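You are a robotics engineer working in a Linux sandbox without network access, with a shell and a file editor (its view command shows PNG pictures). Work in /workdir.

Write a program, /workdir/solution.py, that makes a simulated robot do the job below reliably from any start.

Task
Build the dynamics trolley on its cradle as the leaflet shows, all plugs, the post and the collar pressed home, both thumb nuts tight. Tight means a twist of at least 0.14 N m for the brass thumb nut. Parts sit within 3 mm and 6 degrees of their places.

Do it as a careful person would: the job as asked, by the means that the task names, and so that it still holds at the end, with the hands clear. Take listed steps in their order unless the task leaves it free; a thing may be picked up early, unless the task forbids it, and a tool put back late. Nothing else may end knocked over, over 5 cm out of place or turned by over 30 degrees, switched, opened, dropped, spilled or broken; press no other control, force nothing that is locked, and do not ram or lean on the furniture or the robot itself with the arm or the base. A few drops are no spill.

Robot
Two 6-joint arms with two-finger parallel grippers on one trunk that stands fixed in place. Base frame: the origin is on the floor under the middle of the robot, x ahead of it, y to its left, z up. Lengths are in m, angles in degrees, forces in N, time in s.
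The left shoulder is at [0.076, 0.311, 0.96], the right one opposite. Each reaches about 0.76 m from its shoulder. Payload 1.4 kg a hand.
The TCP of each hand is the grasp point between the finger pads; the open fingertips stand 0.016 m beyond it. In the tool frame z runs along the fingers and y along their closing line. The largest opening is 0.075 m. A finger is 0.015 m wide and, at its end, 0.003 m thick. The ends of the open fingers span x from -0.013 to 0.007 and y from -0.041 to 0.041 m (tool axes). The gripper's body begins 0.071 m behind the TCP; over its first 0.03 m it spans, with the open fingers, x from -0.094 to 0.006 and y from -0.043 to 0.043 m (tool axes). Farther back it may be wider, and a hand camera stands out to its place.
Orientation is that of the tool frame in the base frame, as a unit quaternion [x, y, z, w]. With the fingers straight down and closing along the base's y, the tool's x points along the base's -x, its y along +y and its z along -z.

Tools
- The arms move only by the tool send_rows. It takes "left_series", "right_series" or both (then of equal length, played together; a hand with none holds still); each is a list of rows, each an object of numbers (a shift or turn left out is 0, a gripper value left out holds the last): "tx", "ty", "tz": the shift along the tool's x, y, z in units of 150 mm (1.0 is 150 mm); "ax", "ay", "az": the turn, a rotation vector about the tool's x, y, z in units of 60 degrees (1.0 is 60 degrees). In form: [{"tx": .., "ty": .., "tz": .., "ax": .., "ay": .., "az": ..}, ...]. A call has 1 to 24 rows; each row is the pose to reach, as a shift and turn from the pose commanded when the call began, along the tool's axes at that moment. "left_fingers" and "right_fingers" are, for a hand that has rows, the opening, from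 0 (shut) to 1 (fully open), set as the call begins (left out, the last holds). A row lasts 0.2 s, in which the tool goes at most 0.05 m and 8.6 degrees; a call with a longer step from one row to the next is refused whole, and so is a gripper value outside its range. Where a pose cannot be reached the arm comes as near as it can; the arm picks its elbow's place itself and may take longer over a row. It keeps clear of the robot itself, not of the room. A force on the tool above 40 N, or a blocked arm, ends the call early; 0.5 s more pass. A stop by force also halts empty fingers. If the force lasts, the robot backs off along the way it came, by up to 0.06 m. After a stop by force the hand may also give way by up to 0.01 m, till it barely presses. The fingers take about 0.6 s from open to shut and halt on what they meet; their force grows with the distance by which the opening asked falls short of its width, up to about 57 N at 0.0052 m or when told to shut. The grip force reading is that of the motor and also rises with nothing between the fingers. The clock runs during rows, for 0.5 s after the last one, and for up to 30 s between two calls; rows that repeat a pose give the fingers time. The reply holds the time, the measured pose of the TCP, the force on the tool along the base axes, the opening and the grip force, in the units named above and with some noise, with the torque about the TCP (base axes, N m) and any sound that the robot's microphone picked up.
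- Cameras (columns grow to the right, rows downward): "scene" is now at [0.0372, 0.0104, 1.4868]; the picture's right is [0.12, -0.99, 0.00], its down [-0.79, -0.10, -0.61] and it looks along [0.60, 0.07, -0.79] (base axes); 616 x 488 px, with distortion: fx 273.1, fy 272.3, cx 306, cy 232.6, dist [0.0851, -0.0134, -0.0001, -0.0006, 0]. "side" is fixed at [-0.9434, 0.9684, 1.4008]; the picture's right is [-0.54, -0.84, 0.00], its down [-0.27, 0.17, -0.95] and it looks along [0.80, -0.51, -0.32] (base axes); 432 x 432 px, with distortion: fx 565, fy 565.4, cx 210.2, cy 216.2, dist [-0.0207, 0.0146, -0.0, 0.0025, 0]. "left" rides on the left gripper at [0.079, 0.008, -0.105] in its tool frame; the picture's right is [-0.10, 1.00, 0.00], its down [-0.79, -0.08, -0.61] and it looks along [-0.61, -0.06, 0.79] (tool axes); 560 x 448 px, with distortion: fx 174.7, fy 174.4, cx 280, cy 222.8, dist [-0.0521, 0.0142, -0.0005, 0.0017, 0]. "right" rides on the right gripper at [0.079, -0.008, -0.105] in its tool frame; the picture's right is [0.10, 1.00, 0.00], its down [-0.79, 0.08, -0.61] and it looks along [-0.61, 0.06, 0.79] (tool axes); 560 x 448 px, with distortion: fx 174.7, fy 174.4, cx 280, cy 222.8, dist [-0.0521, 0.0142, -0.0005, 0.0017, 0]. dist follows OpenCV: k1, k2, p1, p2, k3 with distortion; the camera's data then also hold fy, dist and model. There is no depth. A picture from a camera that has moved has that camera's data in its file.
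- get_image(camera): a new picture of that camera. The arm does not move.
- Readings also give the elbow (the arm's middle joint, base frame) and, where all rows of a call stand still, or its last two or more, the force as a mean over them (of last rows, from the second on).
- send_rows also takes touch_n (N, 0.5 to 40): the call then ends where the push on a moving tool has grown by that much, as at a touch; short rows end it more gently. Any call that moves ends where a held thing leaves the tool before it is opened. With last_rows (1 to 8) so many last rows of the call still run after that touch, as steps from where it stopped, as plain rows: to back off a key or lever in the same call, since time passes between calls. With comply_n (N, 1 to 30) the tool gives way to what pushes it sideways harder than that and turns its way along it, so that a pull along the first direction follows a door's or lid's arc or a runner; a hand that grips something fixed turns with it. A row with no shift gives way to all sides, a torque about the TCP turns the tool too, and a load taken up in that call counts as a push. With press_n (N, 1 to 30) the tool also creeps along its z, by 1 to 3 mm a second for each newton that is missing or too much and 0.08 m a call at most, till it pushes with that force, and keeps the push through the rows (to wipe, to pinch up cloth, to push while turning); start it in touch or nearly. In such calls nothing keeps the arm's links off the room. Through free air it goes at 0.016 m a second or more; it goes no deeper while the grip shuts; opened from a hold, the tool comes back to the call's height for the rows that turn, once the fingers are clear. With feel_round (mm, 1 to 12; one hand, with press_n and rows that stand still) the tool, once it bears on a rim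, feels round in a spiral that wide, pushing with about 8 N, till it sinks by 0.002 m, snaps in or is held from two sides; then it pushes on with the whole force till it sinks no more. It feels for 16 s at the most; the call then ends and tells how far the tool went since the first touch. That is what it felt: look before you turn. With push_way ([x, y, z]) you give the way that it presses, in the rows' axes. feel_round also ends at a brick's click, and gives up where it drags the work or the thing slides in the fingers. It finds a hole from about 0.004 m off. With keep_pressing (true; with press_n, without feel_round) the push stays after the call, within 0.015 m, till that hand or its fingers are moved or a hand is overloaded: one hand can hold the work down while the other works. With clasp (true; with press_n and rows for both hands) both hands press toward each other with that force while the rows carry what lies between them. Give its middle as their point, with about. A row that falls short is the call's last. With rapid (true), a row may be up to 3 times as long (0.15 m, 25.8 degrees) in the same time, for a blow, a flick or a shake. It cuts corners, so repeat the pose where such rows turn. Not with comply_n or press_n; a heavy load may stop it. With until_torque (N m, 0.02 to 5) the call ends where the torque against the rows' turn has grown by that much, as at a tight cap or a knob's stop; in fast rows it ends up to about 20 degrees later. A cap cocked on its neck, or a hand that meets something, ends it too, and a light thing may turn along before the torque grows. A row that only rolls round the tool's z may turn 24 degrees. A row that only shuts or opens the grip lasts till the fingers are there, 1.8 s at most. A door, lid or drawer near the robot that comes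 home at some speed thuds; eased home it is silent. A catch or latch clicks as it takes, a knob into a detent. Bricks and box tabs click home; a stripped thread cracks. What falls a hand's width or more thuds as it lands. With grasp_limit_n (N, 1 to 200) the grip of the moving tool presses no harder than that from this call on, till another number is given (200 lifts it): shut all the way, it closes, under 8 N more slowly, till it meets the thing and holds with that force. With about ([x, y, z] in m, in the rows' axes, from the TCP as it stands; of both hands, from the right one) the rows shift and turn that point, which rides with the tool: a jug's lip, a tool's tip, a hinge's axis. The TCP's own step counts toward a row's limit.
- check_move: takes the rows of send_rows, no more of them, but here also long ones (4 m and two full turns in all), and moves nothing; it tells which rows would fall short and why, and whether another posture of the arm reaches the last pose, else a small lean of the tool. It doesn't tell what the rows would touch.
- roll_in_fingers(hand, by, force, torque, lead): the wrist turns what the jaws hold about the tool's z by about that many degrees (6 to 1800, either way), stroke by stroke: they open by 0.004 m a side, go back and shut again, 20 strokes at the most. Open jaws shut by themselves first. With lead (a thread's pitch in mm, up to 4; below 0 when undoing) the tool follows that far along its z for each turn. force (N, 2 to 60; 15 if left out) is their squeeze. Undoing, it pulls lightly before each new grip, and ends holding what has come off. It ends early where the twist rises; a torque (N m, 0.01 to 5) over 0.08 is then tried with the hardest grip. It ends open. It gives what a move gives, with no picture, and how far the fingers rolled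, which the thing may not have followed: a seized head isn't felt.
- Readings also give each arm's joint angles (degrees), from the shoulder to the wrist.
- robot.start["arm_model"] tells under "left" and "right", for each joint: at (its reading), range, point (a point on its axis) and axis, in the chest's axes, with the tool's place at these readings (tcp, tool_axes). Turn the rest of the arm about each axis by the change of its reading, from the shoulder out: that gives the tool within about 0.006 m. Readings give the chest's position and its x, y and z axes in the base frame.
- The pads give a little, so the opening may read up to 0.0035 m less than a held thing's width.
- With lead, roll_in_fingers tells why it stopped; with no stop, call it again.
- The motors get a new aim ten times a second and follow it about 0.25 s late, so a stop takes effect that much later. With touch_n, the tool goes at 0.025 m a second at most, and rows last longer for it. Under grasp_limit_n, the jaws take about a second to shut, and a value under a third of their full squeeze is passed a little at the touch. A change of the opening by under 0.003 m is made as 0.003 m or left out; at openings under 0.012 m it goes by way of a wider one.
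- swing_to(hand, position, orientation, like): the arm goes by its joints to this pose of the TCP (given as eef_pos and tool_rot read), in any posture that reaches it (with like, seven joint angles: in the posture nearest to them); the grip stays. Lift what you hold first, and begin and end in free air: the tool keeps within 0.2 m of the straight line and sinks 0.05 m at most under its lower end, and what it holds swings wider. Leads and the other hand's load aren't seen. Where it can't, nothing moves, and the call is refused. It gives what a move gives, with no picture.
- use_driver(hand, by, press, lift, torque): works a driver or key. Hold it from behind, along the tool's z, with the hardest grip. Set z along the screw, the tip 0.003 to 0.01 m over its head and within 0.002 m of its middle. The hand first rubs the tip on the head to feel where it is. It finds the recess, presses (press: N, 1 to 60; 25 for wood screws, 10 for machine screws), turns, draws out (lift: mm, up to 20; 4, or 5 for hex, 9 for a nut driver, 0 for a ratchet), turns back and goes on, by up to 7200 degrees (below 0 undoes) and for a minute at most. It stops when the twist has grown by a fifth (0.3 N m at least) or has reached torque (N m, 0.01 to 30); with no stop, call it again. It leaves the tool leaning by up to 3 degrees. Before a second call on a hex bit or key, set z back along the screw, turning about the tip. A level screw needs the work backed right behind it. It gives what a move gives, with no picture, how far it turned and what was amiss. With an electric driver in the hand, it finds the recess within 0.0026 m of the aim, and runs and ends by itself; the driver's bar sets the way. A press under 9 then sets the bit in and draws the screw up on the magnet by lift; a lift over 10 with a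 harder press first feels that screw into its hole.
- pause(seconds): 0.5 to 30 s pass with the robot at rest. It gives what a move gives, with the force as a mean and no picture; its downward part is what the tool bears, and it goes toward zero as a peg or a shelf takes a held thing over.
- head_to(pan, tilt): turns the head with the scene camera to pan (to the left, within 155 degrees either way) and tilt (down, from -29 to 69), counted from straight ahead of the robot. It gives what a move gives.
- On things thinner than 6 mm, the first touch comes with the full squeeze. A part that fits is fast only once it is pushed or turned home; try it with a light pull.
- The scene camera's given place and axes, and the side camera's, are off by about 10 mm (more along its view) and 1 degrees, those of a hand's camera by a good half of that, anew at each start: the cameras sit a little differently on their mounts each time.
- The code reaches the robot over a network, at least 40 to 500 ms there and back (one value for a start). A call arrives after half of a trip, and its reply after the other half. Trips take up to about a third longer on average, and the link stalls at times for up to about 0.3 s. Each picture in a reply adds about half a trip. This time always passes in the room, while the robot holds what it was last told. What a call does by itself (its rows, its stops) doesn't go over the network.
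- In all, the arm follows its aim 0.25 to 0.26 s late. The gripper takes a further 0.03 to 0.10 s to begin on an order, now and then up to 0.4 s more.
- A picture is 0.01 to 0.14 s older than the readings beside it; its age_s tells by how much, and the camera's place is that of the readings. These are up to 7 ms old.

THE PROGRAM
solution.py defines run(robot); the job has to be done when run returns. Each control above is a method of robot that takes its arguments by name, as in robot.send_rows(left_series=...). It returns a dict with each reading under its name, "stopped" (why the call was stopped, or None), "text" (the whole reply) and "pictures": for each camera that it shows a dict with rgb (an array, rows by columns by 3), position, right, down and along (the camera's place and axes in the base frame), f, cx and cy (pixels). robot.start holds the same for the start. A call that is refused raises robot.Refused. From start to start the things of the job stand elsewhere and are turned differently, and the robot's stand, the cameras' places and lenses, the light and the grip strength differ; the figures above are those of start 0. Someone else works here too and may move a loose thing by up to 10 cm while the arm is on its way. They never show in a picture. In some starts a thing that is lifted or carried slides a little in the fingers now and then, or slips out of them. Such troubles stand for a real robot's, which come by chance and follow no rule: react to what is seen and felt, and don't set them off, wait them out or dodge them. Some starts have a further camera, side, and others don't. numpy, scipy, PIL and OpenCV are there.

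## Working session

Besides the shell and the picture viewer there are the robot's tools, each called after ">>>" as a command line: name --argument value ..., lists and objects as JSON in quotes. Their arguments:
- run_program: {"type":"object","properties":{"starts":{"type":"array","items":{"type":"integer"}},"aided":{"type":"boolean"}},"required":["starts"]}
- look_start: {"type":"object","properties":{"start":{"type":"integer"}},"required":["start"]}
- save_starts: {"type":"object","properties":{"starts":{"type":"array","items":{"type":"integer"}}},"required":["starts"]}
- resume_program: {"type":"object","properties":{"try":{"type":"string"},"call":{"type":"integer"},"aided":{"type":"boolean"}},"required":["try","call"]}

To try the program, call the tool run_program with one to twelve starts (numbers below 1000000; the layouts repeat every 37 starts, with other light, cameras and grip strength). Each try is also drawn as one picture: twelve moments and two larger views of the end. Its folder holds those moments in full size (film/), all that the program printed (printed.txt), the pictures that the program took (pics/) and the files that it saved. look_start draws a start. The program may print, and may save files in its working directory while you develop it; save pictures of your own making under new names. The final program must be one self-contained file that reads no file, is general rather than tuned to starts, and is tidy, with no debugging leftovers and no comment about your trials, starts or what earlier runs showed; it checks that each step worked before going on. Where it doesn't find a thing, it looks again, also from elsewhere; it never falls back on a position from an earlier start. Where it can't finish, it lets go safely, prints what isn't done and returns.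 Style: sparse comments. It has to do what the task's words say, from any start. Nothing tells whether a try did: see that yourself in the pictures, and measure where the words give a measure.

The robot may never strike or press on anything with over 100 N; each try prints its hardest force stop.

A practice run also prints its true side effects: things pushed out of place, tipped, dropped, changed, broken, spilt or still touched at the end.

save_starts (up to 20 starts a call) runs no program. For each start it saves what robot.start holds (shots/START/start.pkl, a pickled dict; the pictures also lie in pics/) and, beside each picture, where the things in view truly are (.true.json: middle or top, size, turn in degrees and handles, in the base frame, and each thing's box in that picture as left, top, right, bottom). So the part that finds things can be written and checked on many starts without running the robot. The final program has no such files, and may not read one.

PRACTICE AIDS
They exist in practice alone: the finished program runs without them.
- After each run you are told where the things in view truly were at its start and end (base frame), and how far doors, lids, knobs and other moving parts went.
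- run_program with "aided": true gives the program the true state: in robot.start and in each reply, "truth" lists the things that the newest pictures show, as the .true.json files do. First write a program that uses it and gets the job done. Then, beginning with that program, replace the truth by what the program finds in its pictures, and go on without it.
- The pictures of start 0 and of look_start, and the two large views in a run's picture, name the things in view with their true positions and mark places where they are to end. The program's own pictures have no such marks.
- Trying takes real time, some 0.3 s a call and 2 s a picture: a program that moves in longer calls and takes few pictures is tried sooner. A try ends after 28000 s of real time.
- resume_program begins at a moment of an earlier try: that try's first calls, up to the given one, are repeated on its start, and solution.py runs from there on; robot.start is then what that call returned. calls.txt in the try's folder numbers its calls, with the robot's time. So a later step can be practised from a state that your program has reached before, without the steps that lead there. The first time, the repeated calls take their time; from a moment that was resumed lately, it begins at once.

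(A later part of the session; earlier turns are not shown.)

```bash
cd /workdir; sed -n '/DONE 9/,$p' runs/039_start235/log.txt | grep -v "  sunk\|  swept\|  settle" | cut -c1-170 | head -150
```

```text
#1156 2130s DONE 9 nut cpu 110
#1156 2130s PLAN post 1.0 [('r', 11, 10)] 1s
#1158 2136s   look r board 0.76 post 0.54
#1160 2139s   look r board 0.76 post 0.39
#1170 2154s   closed 10.6/11.2 [-2.8 -1.4 1.3][0.1 -0.8 -0.1]
#1171 2154s   look r board 0.78 post 0.60
#1179 2175s   locate rl 0.37 moved [0.1 -0.3 3.9][-1.7 0.2 -0.2] T? 
#1182 2180s   locate rl 0.28 moved [0.0 -0.0 -0.0][-0.6 0.5 0.1] T? 
#1189 2192s   ready [-3.4 2.2 34.6]1 T? F[-5 -1 10]
#1207 2215s ENTER post False [-3.0 1.3 34.2]1 T? F[-1 -0 12] lean 14
#1215 2226s   ready [-1.4 0.4 34.3]1 T? F[-3 -1 12]
#1233 2250s ENTER post False [-2.0 1.7 34.1]1 T? F[-0 -0 13] lean 14
#1241 2261s   ready [-0.5 0.1 34.0]1 T? F[-3 0 13]
#1259 2284s ENTER post False [-2.1 3.0 33.7]1 T? F[-3 -1 11] lean 14
#1267 2295s   ready [9.5 5.9 32.6]3 T? F[1 1 10]
#1287 2322s ENTER post False [9.8 6.3 31.1]4 T? F[0 -1 11] lean 16
#1291 2325s   locate rl 0.25 moved [-5.5 -5.6 -7.9][0.2 1.1 0.4] T? 
#1298 2337s   ready [9.8 5.6 24.0]3 T? F[7 3 6]
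#1318 2363s ENTER post False [15.7 9.1 16.5]5 T? F[2 1 13] lean 18
#1326 2375s   ready [0.4 0.0 19.3]1 T? F[-1 -1 -1]
#1342 2394s   gauge inf [5.5 6.7 3.3]2 T? F[2 1 8]
#1342 2394s ENTER post False [5.5 6.7 3.3]2 T? F[2 1 8] lean 16
#1351 2408s   ready [-4.5 -2.2 14.9]1 T? F[-1 -0 -2]
#1354 2411s   gauge inf [-23.9 -8.1 -19.1]5 T? F[-1 -1 8]
#1354 2411s ENTER post False [-23.9 -8.1 -19.1]5 T? F[-1 -1 8] lean 8
#1363 2426s   ready [2.2 1.2 21.1]1 T? F[1 0 1]
#1366 2429s   gauge inf [-17.0 -5.1 -18.3]5 T? F[1 0 8]
#1366 2429s ENTER post False [-17.0 -5.1 -18.3]5 T? F[1 0 8] lean 9
#1371 2436s   locate rl -0.16 moved [0.0 0.0 0.0][0.0 0.0 0.0] T? 
#1378 2448s   ready [1.9 0.5 18.1]2 T? F[2 2 -0]
#1381 2451s   gauge inf [-19.0 -6.7 -19.0]5 T? F[-2 -1 7]
#1381 2451s ENTER post False [-19.0 -6.7 -19.0]5 T? F[-2 -1 7] lean 9
#1390 2466s   ready [1.4 0.8 17.7]1 T? F[3 2 1]
#1397 2474s   gauge inf [-21.1 -10.1 -19.0]5 T? F[0 0 4]
#1397 2474s ENTER post False [-21.1 -10.1 -19.0]5 T? F[0 0 4] lean 9
#1406 2489s   ready [1.2 1.0 18.9]1 T? F[2 0 -1]
#1412 2496s   gauge inf [-16.4 -2.6 -18.4]4 T? F[3 1 8]
#1412 2496s ENTER post False [-16.4 -2.6 -18.4]4 T? F[3 1 8] lean 9
#1418 2507s   ready [1.8 0.6 19.4]2 T? F[-2 0 -1]
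#1421 2510s   gauge inf [-18.3 -6.4 -18.3]4 T? F[-1 -0 6]
#1421 2510s ENTER post False [-18.3 -6.4 -18.3]4 T? F[-1 -0 6] lean 9
#1423 2515s TROUBLE Trouble the post does not go in insert2108<bring2531<fit2597<act2746
Fitting the post, attempt 1: the post does not go in.
#1428 2523s PLAN post 0.2 [('r', 11, 10)] 0s
#1433 2530s   locate rl -0.09 moved [0.0 -0.0 0.0][0.0 0.0 0.0] T? 
#1436 2534s   locate rl 0.17 moved [6.8 5.7 5.9][-0.2 -1.4 -0.2] T? 
#1443 2545s   ready [3.7 1.4 17.4]2 T? F[1 1 -0]
#1449 2552s   gauge inf [-18.7 -7.7 -15.0]3 T? F[-1 -1 5]
#1449 2552s ENTER post False [-18.7 -7.7 -15.0]3 T? F[-1 -1 5] lean 10
#1458 2566s   ready [5.5 2.8 22.7]3 T? F[-4 -2 -2]
#1468 2578s   gauge inf [-14.3 -7.5 -14.1]3 T? F[2 2 7]
#1468 2578s ENTER post False [-14.3 -7.5 -14.1]3 T? F[2 2 7] lean 9
#1477 2593s   ready [2.8 1.0 19.2]1 T? F[-3 -0 -2]
#1490 2608s   gauge inf [-17.2 -1.6 -14.1]4 T? F[-1 -1 6]
#1490 2608s ENTER post False [-17.2 -1.6 -14.1]4 T? F[-1 -1 6] lean 9
#1497 2620s   ready [1.4 0.4 17.8]2 T? F[-0 0 -1]
#1505 2630s   gauge inf [-15.6 -11.7 -15.4]4 T? F[0 0 6]
#1505 2630s ENTER post False [-15.6 -11.7 -15.4]4 T? F[0 0 6] lean 9
#1510 2637s   locate rl 0.22 moved [0.3 0.0 5.2][-1.7 1.0 0.1] T? 
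#1513 2644s   ready [1.4 1.0 19.0]2 T? F[0 1 1]
#1516 2647s   gauge inf [-14.7 -5.0 -8.4]3 T? F[0 -1 6]
#1516 2647s ENTER post False [-14.7 -5.0 -8.4]3 T? F[0 -1 6] lean 12
#1525 2661s   ready [1.1 0.4 18.3]1 T? F[-3 -0 -1]
#1528 2664s   gauge inf [-7.7 -2.8 -8.1]3 T? F[1 0 9]
#1528 2664s ENTER post False [-7.7 -2.8 -8.1]3 T? F[1 0 9] lean 12
#1534 2674s   ready [1.5 1.0 18.7]2 T? F[3 0 -1]
#1537 2677s   gauge inf [-10.8 -3.1 -8.2]2 T? F[1 2 8]
#1537 2677s ENTER post False [-10.8 -3.1 -8.2]2 T? F[1 2 8] lean 12
#1546 2691s   ready [4.9 2.0 19.6]2 T? F[-2 -1 -1]
#1555 2702s   gauge inf [-9.0 -6.4 -8.4]2 T? F[3 1 8]
#1555 2702s ENTER post False [-9.0 -6.4 -8.4]2 T? F[3 1 8] lean 12
#1560 2708s   locate rl 0.28 moved [-0.7 -1.2 8.8][3.3 -3.1 -0.0] T? 
#1561 2713s   ready [1.5 0.8 19.5]1 T? F[-6 -2 -1]
#1566 2718s   gauge inf [-8.4 -1.0 -0.2]1 T? F[2 1 10]
#1566 2718s ENTER post False [-8.4 -1.0 -0.2]1 T? F[2 1 10] lean 9
#1571 2727s   ready [1.8 0.5 20.5]1 T? F[-2 -1 -2]
#1580 2737s   gauge inf [-4.9 -6.6 0.0]2 T? F[2 0 9]
#1580 2737s ENTER post False [-4.9 -6.6 0.0]2 T? F[2 0 9] lean 9
#1589 2751s   ready [2.7 1.1 19.8]2 T? F[-1 -1 -1]
#1597 2761s   gauge inf [-3.2 -5.2 -0.1]1 T? F[2 0 11]
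#1597 2761s ENTER post False [-3.2 -5.2 -0.1]1 T? F[2 0 11] lean 10
#1606 2775s   ready [2.6 1.5 16.1]1 T? F[4 2 0]
#1613 2783s   gauge inf [-4.8 -1.5 -0.1]1 T? F[3 0 12]
#1613 2783s ENTER post False [-4.8 -1.5 -0.1]1 T? F[3 0 12] lean 9
#1615 2788s TROUBLE Trouble the post does not go in insert2108<bring2531<fit2597<act2746
Fitting the post, attempt 2: the post does not go in.
#1628 2823s   look r cradle 0.58 post 0.42
#1630 2827s   look r cradle 0.68 post 0.00
#1630 2827s   pins post kept
#1630 2827s PLAN post 1.2 [('r', 11, 19)] 1s
#1632 2833s   look r cradle 0.68 post 0.00
#1634 2836s   look r cradle 0.64 post 0.00
#1641 2847s   closed 0.0/11.2 [-1.2 0.8 0.3][0.1 -1.0 0.4]
#1641 2847s TROUBLE Trouble the right fingers missed the post shut1802<close_on1825<close_on2783<grasp1842<pick_up2492<bring2523<fit2597<act2746
Fitting the post, attempt 3: the right fingers missed the post.
#1650 2866s   look r cradle 0.47
#1652 2871s   look r cradle 9.00
#1652 2871s   pins post kept
#1652 2871s inspect post [785.0 -149.0 758.0] 0.00 [796.6 -164.8 745.5][-58.6 -69.2 -20.8]
#1654 2875s   look r cradle 0.39
#1656 2879s   look r cradle 0.55
#1656 2879s   pins post kept
#1656 2879s inspect post [776.0 -188.0 758.0] 0.00 [787.6 -203.8 745.5][-58.6 -69.2 -20.8]
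#1658 2884s   look r cradle 0.28
#1660 2890s   look r cradle 0.52
#1660 2890s   pins post kept
#1660 2890s inspect post [803.0 -251.0 758.0] 0.00 [814.6 -266.8 745.5][-58.6 -69.2 -20.8]
#1669 2908s   look l cradle 9.00
#1671 2914s   look l cradle 9.00
#1671 2914s   pins post kept
#1671 2914s inspect post [257.0 694.0 758.0] 0.00 [290.3 710.0 745.8][-16.2 -89.6 26.2]
#1671 2914s TROUBLE Trouble the post was not found search1521<refind1536<bring2520<fit2597<act2746
Fitting the post, attempt 4: the post was not found.
#1678 2931s   look r cradle 0.45
#1680 2936s   look r cradle 9.00
#1680 2936s   pins post kept
#1680 2936s inspect post [785.0 -149.0 758.0] 0.00 [796.6 -164.8 745.5][-58.6 -69.2 -20.8]
#1682 2940s   look r cradle 0.19
#1684 2944s   look r cradle 0.55
#1684 2944s   pins post kept
#1684 2944s inspect post [776.0 -188.0 758.0] 0.00 [787.6 -203.8 745.5][-58.6 -69.2 -20.8]
#1686 2949s   look l cradle 9.00
#1688 2955s   look l cradle 9.00
#1688 2955s   pins post kept
#1688 2955s inspect post [254.0 694.0 758.0] 0.00 [292.1 710.0 745.9][-16.2 -89.6 26.2]
#1694 2974s   look r cradle 0.28
#1696 2980s   look r cradle 0.37
#1696 2980s   pins post kept
#1696 2980s inspect post [806.0 -254.0 758.0] 0.00 [817.6 -269.8 745.5][-58.6 -69.2 -20.8]
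#1701 2990s TROUBLE Trouble the post was not found search1521<refind1536<bring2520<fit2597<act2746
Fitting the post, attempt 5: the post was not found.
#1707 3002s   look r cradle 0.34
#1709 3008s   look r cradle 9.00
#1709 3008s   pins post kept
#1709 3008s inspect post [788.0 -149.0 758.0] 0.00 [799.6 -164.8 745.5][-58.6 -69.2 -20.8]
#1711 3013s   look r cradle 0.38
#1714 3025s   look r cradle 0.57
#1714 3025s   pins post kept
#1714 3025s inspect post [779.0 -191.0 758.0] 0.00 [790.6 -206.8 745.5][-58.6 -69.2 -20.8]
#1717 3037s   look r cradle 0.30
#1719 3043s   look r cradle 0.37
#1719 3043s   pins post kept
#1719 3043s inspect post [806.0 -254.0 758.0] 0.00 [817.6 -269.8 745.5][-58.6 -69.2 -20.8]
#1728 3061s   look l cradle 9.00
#1730 3067s   look l cradle 9.00
#1730 3067s   pins post kept
#1730 3067s inspect post [257.0 694.0 758.0] 0.00 [287.8 714.8 746.6][-8.4 -91.4 34.0]
#1730 3067s TROUBLE Trouble the post was not found search1521<refind1536<bring2520<fit2597<act2746
Fitting the post, attempt 6: the post was not found.
#1737 3084s   look r cradle 0.33
```

```bash
cd /workdir && ls && wc -l src/* && df -h . | tail -1
```

```text
dev
pics
runs
shots
solution.py
src
start0
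tmp
   219 src/a_geom.py
   184 src/b_models.py
   142 src/c_view.py
    71 src/d_chain.py
   176 src/e_belief.py
   137 src/f_hand.py
   265 src/g_cell.py
   347 src/h_find.py
   201 src/i_plan.py
   620 src/j_build.py
    91 src/k_turn.py
   164 src/l_run.py
  2617 total
/dev/vda        252G   37G   45G  46% /
```

```bash
cd /workdir && cat src/h_find.py
```

```text
class Finder(Cell):
    """Finds the cradle, the boards and the parts."""

    HEAD_POSES = ((0, 52), (20, 48), (-20, 48), (0, 62))

    def __init__(self, robot):
        super().__init__(robot)
        self.kinds, self.parts, self.boards = make_kinds(), [], []
        self.cradle = self.add('cradle', cradle_shape(), self.table, np.eye(4))
        self.chassis = self.add('chassis', chassis_shape(), self.cradle, np.eye(4), (0.6, 0.6, 0.2), (0.1, 0.1, 0.5))
        for extras, places in BOARDS:
            board = self.add('board', Shape(BOARD, *extras), self.table, np.eye(4))
            board.place = None
            self.boards.append(board)
            for name, place in places:
                kind = self.kinds[name]
                part = self.add(name, kind.shape, board, place, (0.6, 0.6, 0.3), (0.4, 0.4, 0.5))
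                part.kind, part.turned, part.tries = kind, 0, 0
                part.seated = part.snapped = part.forced = part.stuck = False
                self.parts.append(part)
        self.knob = self.add('stand', self.kinds['stand'].shape, self.boards[1], at(0, -25, 22))
        self.knob.kind = self.kinds['stand']

    def add(self, name, shape, parent, local, shift=0, degrees=0):
        body = Body(self.belief, name, shape, parent, local, np.zeros(6))
        body.loosen(spread(shift, degrees))
        body.found, body.missed = True, []
        self.things.append(body)
        return body

    def family(self, body):
        return [body] + [member for child in self.things if child.parent is body for member in self.family(child)]

    def park(self):
        for hand in self.hands:
            if np.abs(hand.q - hand.home).max() > 0.1:
                self.travel(hand, hand.home)

    def overview(self, pan, tilt):
        self.call(self.robot.head_to, pan=pan, tilt=tilt)
        picture = self.take_picture(None)
        self.head.put(None, picture.stated, np.zeros(6))
        self.head.loosen(spread((8, 8, 15), 1.0), picture.stated)
        return picture

    def top_view(self, picture, camera, height):
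        """Points in a level plane over the table, and their tones as under a neutral light."""
        grid = np.stack(np.meshgrid(np.arange(170, 900, 3.0), np.arange(-800, 800, 3.0), TABLE + height, indexing='ij'), -1)[:, :, 0]
        local = apply(inv(camera.pose), grid)
        uv = picture.project(local)
        tones, seen = lookup(picture.tones(0.7), uv), picture.inside(uv) & (local[..., 2] > 0)
        middle = seen & (np.abs(grid[..., 0] - 520) < 220) & (np.abs(grid[..., 1]) < 650)
        tones = tones - np.median(tones[middle], 0) + tone(1.07 * np.array(GREY))
        return grid, np.where(seen[..., None], tones, 9)

    @staticmethod
    def spots(grid, likeness, size, count):
        """The middles of the best patches of about that size."""
        score = cv2.GaussianBlur(likeness.astype(np.float32), (0, 0), size / 10)
        for _ in range(count):
            k = np.unravel_index(score.argmax(), score.shape)
            if score[k] > 0.08:
                yield grid[k]
            score[norm(grid - grid[k]) < size] = 0

    def guess(self, picture, camera, body, poses, reach, blur):
        """Tries the body at each pose with level shifts within reach; returns the best scores and shifted poses."""
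        bodies, scores, shifted = self.bodies(), np.zeros(len(poses)), list(poses)
        wanted = [bodies.index(b) for b in self.family(body)]
        for n, pose in enumerate(poses):
            body.local = inv(body.parent.pose) @ pose
            outline = Outline(picture, camera.pose, [(b.shape, b.pose) for b in bodies], wanted, 2.0)
            if len(outline.uv) >= 10:
                pick = self.belief.random.permutation(len(outline.uv))[:160]
                slope = outline.slope[pick, :, :2]
                line = np.linspace(-reach, reach, min(int(reach * np.median(norm(slope)) / blur) * 2 + 3, 31))
                shifts = np.array(list(itertools.product(line, line)))
                uv = outline.uv[pick] + np.einsum('nij,kj->kni', slope, shifts)
                score = (outline.match(uv, blur, 1.2 * blur + 0.5, pick) - 0.15).sum(1) / np.sqrt(len(pick))
                scores[n], shifted[n] = score.max(), at(*shifts[score.argmax()]) @ pose
        body.local = inv(body.parent.pose) @ shifted[scores.argmax()]
        return scores, shifted

    def viewpoints(self, hand, point, distance, aside=-0.3):
        """Tool poses from which the hand's camera sees the point clear of the fingers, the sight lines, and their lengths."""
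        heading = np.degrees(np.arctan2(*(point - hand.chain.points[0])[1::-1]))
        yaws = np.array([at(*point) @ turn(EZ, heading + a) for a in range(-100, 101, 20)])
        pitches = np.array([turn(EY, 180 - a) for a in range(-15, 106, 15)])
        rolls = np.array([turn(EZ, a) for a in range(-120, 121, 30)])
        backs = np.array([at(*-hand.mount[:3, 3] - k * distance * unit(np.array([aside, 0, 1]))) for k in (1, 1.2, 1.45, 1.75, 2.1)])
        tools = (yaws[:, None, None, None] @ pitches[:, None, None] @ rolls[:, None] @ backs).reshape(-1, 4, 4)
        tools = tools[hand.room(tools) > 8]
        if len(tools):
            tools = tools[self.gaps(tools, hand_points(hand.name, hand.opening, False), 25) >= 25]
        sights = point - (tools @ hand.mount)[:, :3, 3]
        return tools, unit(sights), norm(sights)

    def view(self, hand, point, distance, choice=0):
        """Takes the camera to a viewpoint; each choice looks from another side."""
        tools, sights, lengths = self.viewpoints(hand, point, distance)
        costs = 50 * (lengths / distance + sights[:, 2]) + 0.15 * np.degrees(np.abs(hand.joints(tools) - hand.home)[:, 3:]).sum(1)
        for _ in range(choice if len(tools) else 0):
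            costs += 100 * (sights @ sights[costs.argmin()] > 0.83)
        for T in tools[np.argsort(costs)]:
            if self.clearance(hand, [hand.joints(T)], 20)[0] >= 20:
                self.travel(hand, T)
                return True
        return False

    def nearest_hands(self, point):
        return sorted(self.hands, key=lambda hand: norm(hand.chain.points[0] - point))

    def on_table(self):
        return [b for root in [self.cradle] + self.boards + self.parts if root.parent is self.table and root.found for b in self.family(root)]

    def surroundings(self, part):
        root = part
        while root.parent in self.things:
            root = root.parent
        if root is part and part.parent not in self.hands:
            return [b for b in self.on_table() if b is not part and norm(b.pose[:3, 3] - part.pose[:3, 3]) < 300]
        return [b for b in self.family(root) if b is not part]

    def showing(self, part, eyes):
        """How well a part's edges match the last pictures of some hands."""
        bodies, total, count = self.bodies(), 0, 0
        for eye in eyes:
            outline = Outline(eye.picture, eye.camera.pose, [(b.shape, b.pose) for b in bodies], [bodies.index(part)])
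            if len(outline.uv):
                share = min(len(outline.uv), 60)
                total, count = total + share * outline.match().mean(), count + share
        return total / (count + 5)

    def locate(self, part, eyes, guesses, frame=None, trust=1):
        """Fits a part to those pictures from one guess after another, till it shows well.

        A guess is a place and its doubt; trust is put in the first one."""
        before, best = self.belief.save(), (-np.inf, None, None)
        for n, (local, doubt) in enumerate(guesses):
            for order in itertools.permutations(eyes) if n else [eyes]:
                self.belief.restore(before)
                part.local = local
                part.loosen(doubt, frame)
                for eye in order:
                    self.belief.fit(eye.picture, eye.camera, self.bodies(), [part])
                score, jump = self.showing(part, eyes), norm((part.local - local)[:3] @ np.r_[part.shape.centre, 1])
                merit = score - 0.01 * jump - 0.03 * max(jump - 9, 0)
                merit -= 0.16 * trust / len(eyes) + 0.15 * (n > 2) if n else 0.01 * jump
                if merit > best[0]:
                    best = merit, score, self.belief.save()
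            if best[0] > (0.63 if n < 2 else 0.2) and (n or trust):
                break
        self.belief.restore(best[2])
        return best[1]

    def find_fixtures(self):
        fixtures = [(self.cradle, BLUE, 45, 150)] + [(board, WOOD, 22, 260) for board in self.boards]
        for pan, tilt in self.HEAD_POSES:
            picture = self.overview(pan, tilt)
            for body, *_ in fixtures:
                body.local = at(z=-2000)
            for body, colour, height, size in fixtures:
                grid, tones = self.top_view(picture, self.head, height)
                spots = self.spots(grid, likeness(tones, colour), size, 3)
                poses = [at(x, y, TABLE) @ turn(EZ, yaw) for x, y, _ in spots for yaw in range(-138, -40, 6)]
                self.guess(picture, self.head, body, poses, 36, 1.6)
                body.put(self.table, body.local, spread((25, 25, 0.2), (0.05, 0.05, 4)))
            scores = self.belief.see(picture, self.head, self.bodies(), self.on_table())
            if all(scores.get(body, 0) > 0.45 for body, *_ in fixtures):
                self.table.shape, self.room.shape = room_shapes(*self.cradle.pose[:2, 3])
                return scores
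        raise Trouble('the cradle and the boards were not found')

    def look_over(self, hand, fixture):
        for choice in range(3):
            self.view(hand, fixture.middle, 270, choice)
            scores = self.look(hand, *self.family(fixture))
            if scores.get(fixture, 0) > 0.45:
                return scores
        raise Trouble(f'the {hand.name} camera does not show the {fixture.name}')

    def survey(self):
        for hand in self.hands:
            self.swing(hand, hand.q)
        for hand in self.hands:
            self.travel(hand, hand.home)
        seen = self.find_fixtures()
        for hand, board in zip(self.hands, sorted(self.boards, key=lambda b: -b.pose[1, 3])):
            for fixture in (board, self.cradle):
                seen.update((body, max(score, seen.get(body, 0))) for body, score in self.look_over(hand, fixture).items())
            self.travel(hand, hand.home)
        for part in self.parts:
            if seen.get(part, 0) < 0.25:
                self.lose(part)
        for board in self.boards:
            board.place = inv(self.cradle.pose) @ board.pose

    def lose(self, part, near=None):
        """Takes a part out of the known scene; near is where to look for it first."""
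        if part.found:
            part.near = part.pose[:3, 3] if near is None else near
        part.put(self.table, at(z=-2000), np.zeros(6))
        part.found = False

    def strange(self, picture, camera, colour):
        """Where on the table a small patch of a colour shows that nothing known explains."""
        grid, tones = self.top_view(picture, camera, 18)
        eye = camera.pose[:3, 3]
        colours = cast(eye, unit(grid - eye).reshape(-1, 3), [(b.shape, b.pose) for b in self.bodies()])[2].reshape(grid.shape)
        known = tone(cv2.GaussianBlur(np.abs(colours).astype(np.float32), (0, 0), 1))
        way = tone(np.array(colour)) - known
        share = np.clip(((tones - known) * way).sum(-1) / ((way ** 2).sum(-1) + 0.03), 0, 1.3)
        like = np.minimum(share, 1) * np.exp(-0.5 * (norm(tones - known - share[..., None] * way) / 0.2) ** 2)
        over_table = self.table.shape.distance(apply(inv(self.table.pose), grid), 30) < 19
        like = (like * (colours[..., 0] >= 0) * over_table).astype(np.float32)
        return grid, np.maximum(like - cv2.medianBlur((like * 255).astype(np.uint8), 25) / 255, 0)

    def floors(self, spot):
        """The places on the table, or on what stands there, over which the head would see a small thing at that spot."""
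        sight = self.head.pose[:3, 3] - spot
        line = spot + np.arange(0, 96, 4.0)[:, None] * sight / sight[2]
        columns = line[:, None] - np.arange(0, 22.0)[:, None] * EZ
        solid = self.gaps(np.eye(4), columns[:, :, None], 1) < 0.5
        found = [np.r_[spot[:2], self.table.pose[2, 3]]] if not solid[0, :15].any() else []
        for column, hits in zip(columns, solid):
            floor = column[hits.argmax()]
            if hits.argmax() > 4 and all(abs(floor[2] - other[2]) > 5 for other in found):
                found.append(floor)
        return np.array(found[:5] or [np.r_[spot[:2], TABLE + height] for height in (0, 22)])

    def inspect(self, part, spot):
        """Looks at a spot from two sides and puts the part there as it fits best; returns the evidence that it is there."""
        hand, floors, kind = self.nearest_hands(spot)[0], self.floors(spot), part.kind
        poses = [at(*floor) @ turn(EZ, yaw) @ rest for floor in floors for rest in resting_poses(kind)
                 if not (kind.plug and rest[2, 2] > 0.97 and floor[2] < TABLE + 5)
                 for yaw in range(0, 10 if kind.round and abs(rest[2, 2]) > 0.9 else 360, 10)]
        total, views = 0, []
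        for choice in range(2):
            self.lose(part)
            if not self.view(hand, apply(poses[0], kind.shape.centre) if choice else floors.mean(0) + 10 * EZ, 170, choice):
                return 0
            self.look(hand, *self.on_table())
            views.append((hand.picture, hand.camera.pose))
            scores, poses = self.guess(hand.picture, hand.camera, part, poses, 5 if choice else 22, 1.0 if choice else 1.6)
            order = np.argsort(-(total + scores))[:50]
            total, poses = (total + scores)[order], [poses[k] for k in order]
        part.put(self.table, inv(self.table.pose) @ poses[0], spread((2, 2, 0.8), (1.5, 1.5, 5)))
        score = self.belief.see(hand.picture, hand.camera, self.bodies(), [part]).get(part, 0)
        self.mind_pins(part, views)
        margin = np.r_[part.middle - self.table.shape.low[0], self.table.shape.high[0] - part.middle][[0, 1, 3, 4]].min()
        return (0.5 * score + 0.06 * total[0] - 0.2 * self.was_missed(part)) * (margin > 2)

    @staticmethod
    def was_missed(part):
        """Whether the fingers have closed on nothing where the part is thought to be."""
        return any(norm(place - part.middle) < 25 for place in part.missed)

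    def mind_pins(self, part, views):
        """A loose plug's block looks the same several ways round. Its shiny pins and eye, which show as faint streaks, tell which."""
        if part.name not in ('keeper', 'tow eye', 'buffer') or part.pose[2, 2] > 0.97:
            return
        shape, turns = part.shape, [np.eye(4), turn(EX, 180)]
        wires = [(middle + z * EZ, EZ) for middle in shape.centres[-4::2] for z in range(-4, 2)]
        if part.name == 'tow eye':
            wires += [(shape.centres[1] + 6 * R[:3, 0], R[:3, 1]) for R in (turn(EZ, a) for a in range(80, 281, 20))]
            turns = [T @ turn(EY, a) for T in turns for a in range(0, 360, 90)]
        places, ways = np.array(wires).swapaxes(0, 1)

        def evidence(local):
            pose, total = part.parent.pose @ local, 0
            if apply(pose, shape.corners)[:, 2].min() < apply(part.pose, shape.corners)[:, 2].min() - 2:
                return -np.inf
            points, scene = apply(pose, places), [(shape, pose)] + [(b.shape, b.pose) for b in self.things if b is not part]
            for picture, camera in views:
                sights = unit(points - camera[:3, 3])
                body, solid, _ = cast(camera[:3, 3], sights, scene)
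                lines = points[:, None] + unit(np.cross(sights, ways @ pose[:3, :3].T))[:, None] * np.arange(-5, 6)[:, None]
                tones = lookup(picture.tones(0.5), picture.project(apply(inv(camera), lines)))[..., 0]
                streaks = np.abs(tones - np.linspace(tones[:, 0], tones[:, -1], 11, axis=1))[:, 2:-2].max(1)
                clear = (body == 0) & (solid > 0) & (np.abs(tones[:, 0] - tones[:, -1]) < 0.3)
                total += (np.minimum(streaks, 0.35) - 0.11) @ clear
            return total

        best = max((part.local @ at(*shape.centres[0]) @ T @ at(*-shape.centres[0]) for T in turns), key=evidence)
        if angle(best, part.local) > 45:
            part.put(part.parent, best, spread((1, 1, 0.6), (1.5, 1.5, 2)))

    def search(self, part):
        """Inspects one likely spot after another; returns the hand that has found the part."""
        self.lose(part)
        tried, sure = [], max(part.kind.shows, 0.1) + 0.35

        def is_at(spot, least):
            evidence = self.inspect(part, spot)
            tried.append((evidence, spot))
            if evidence <= least:
                self.lose(part)
            part.found = evidence > least
            return part.found

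        for pan, tilt in self.HEAD_POSES:
            self.park()
            picture = self.overview(pan, tilt)
            self.belief.see(picture, self.head, self.bodies(), self.on_table())
            grid, like = self.strange(picture, self.head, part.kind.colour)
            like *= 0.5 + 0.5 * np.exp(-(norm((grid - part.near)[..., :2]) / 200) ** 4)
            for spot in self.spots(grid, like, 30, 3):
                if all(norm(spot - other) > 15 for _, other in tried) and is_at(spot, sure):
                    return self.nearest_hands(spot)[0]
        evidence, spot = max(tried, key=lambda entry: entry[0], default=(0, None))
        if evidence > sure - 0.15 and is_at(spot, sure - 0.2):
            return self.nearest_hands(spot)[0]
        raise Trouble(f'the {part.name} was not found')

    def refind(self, part):
        """Looks from two sides whether a part is about where it should be, and searches for it if not; returns the hand that looked."""
        if part.found and not (part.parent is self.table and self.was_missed(part)):
            part.loosen(spread((3, 3, 2), 5))
            point = part.middle
            hand, scores, views = self.nearest_hands(point)[0], [], []
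            for choice in range(2):
                if self.view(hand, point, 170, choice):
                    scores.append(self.look(hand, *self.surroundings(part), part).get(part, 0))
                    views.append((hand.picture, hand.camera.pose))
            if scores and max(scores) > part.kind.shows + 0.2 and np.mean(scores) > part.kind.shows + 0.08:
                self.mind_pins(part, views)
                return hand
        return self.search(part)


def resting_poses(kind):
    """The ways in which a part can lie on a level surface, with its middle over the origin."""
    hard = [s for s in kind.shape.solids if s.hard]
    middle = np.average([s.corners.mean(0) for s in hard], 0, [s.hull.volume for s in hard])
    planes = Solid(np.vstack([s.corners for s in hard]), None).planes
    heights = -(planes[:, :3] @ middle + planes[:, 3])
    poses, downs = [], []
    for k in np.argsort(heights):
        down = planes[k, :3]
        stable = (planes[:, :3] @ (middle + heights[k] * down) + planes[:, 3]).max() < 0.01
        if stable and all((kind.same[:, :3, :3] @ other @ down).max() < 0.97 for other in downs):
            downs.append(down)
            T = np.eye(4)
            side = unit(np.cross(down, (0.36, 0.48, 0.8)))
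            T[:3, :3] = side, np.cross(side, down), -down
            poses.append(at(z=heights[k]) @ T @ at(*-middle))
    return poses
```

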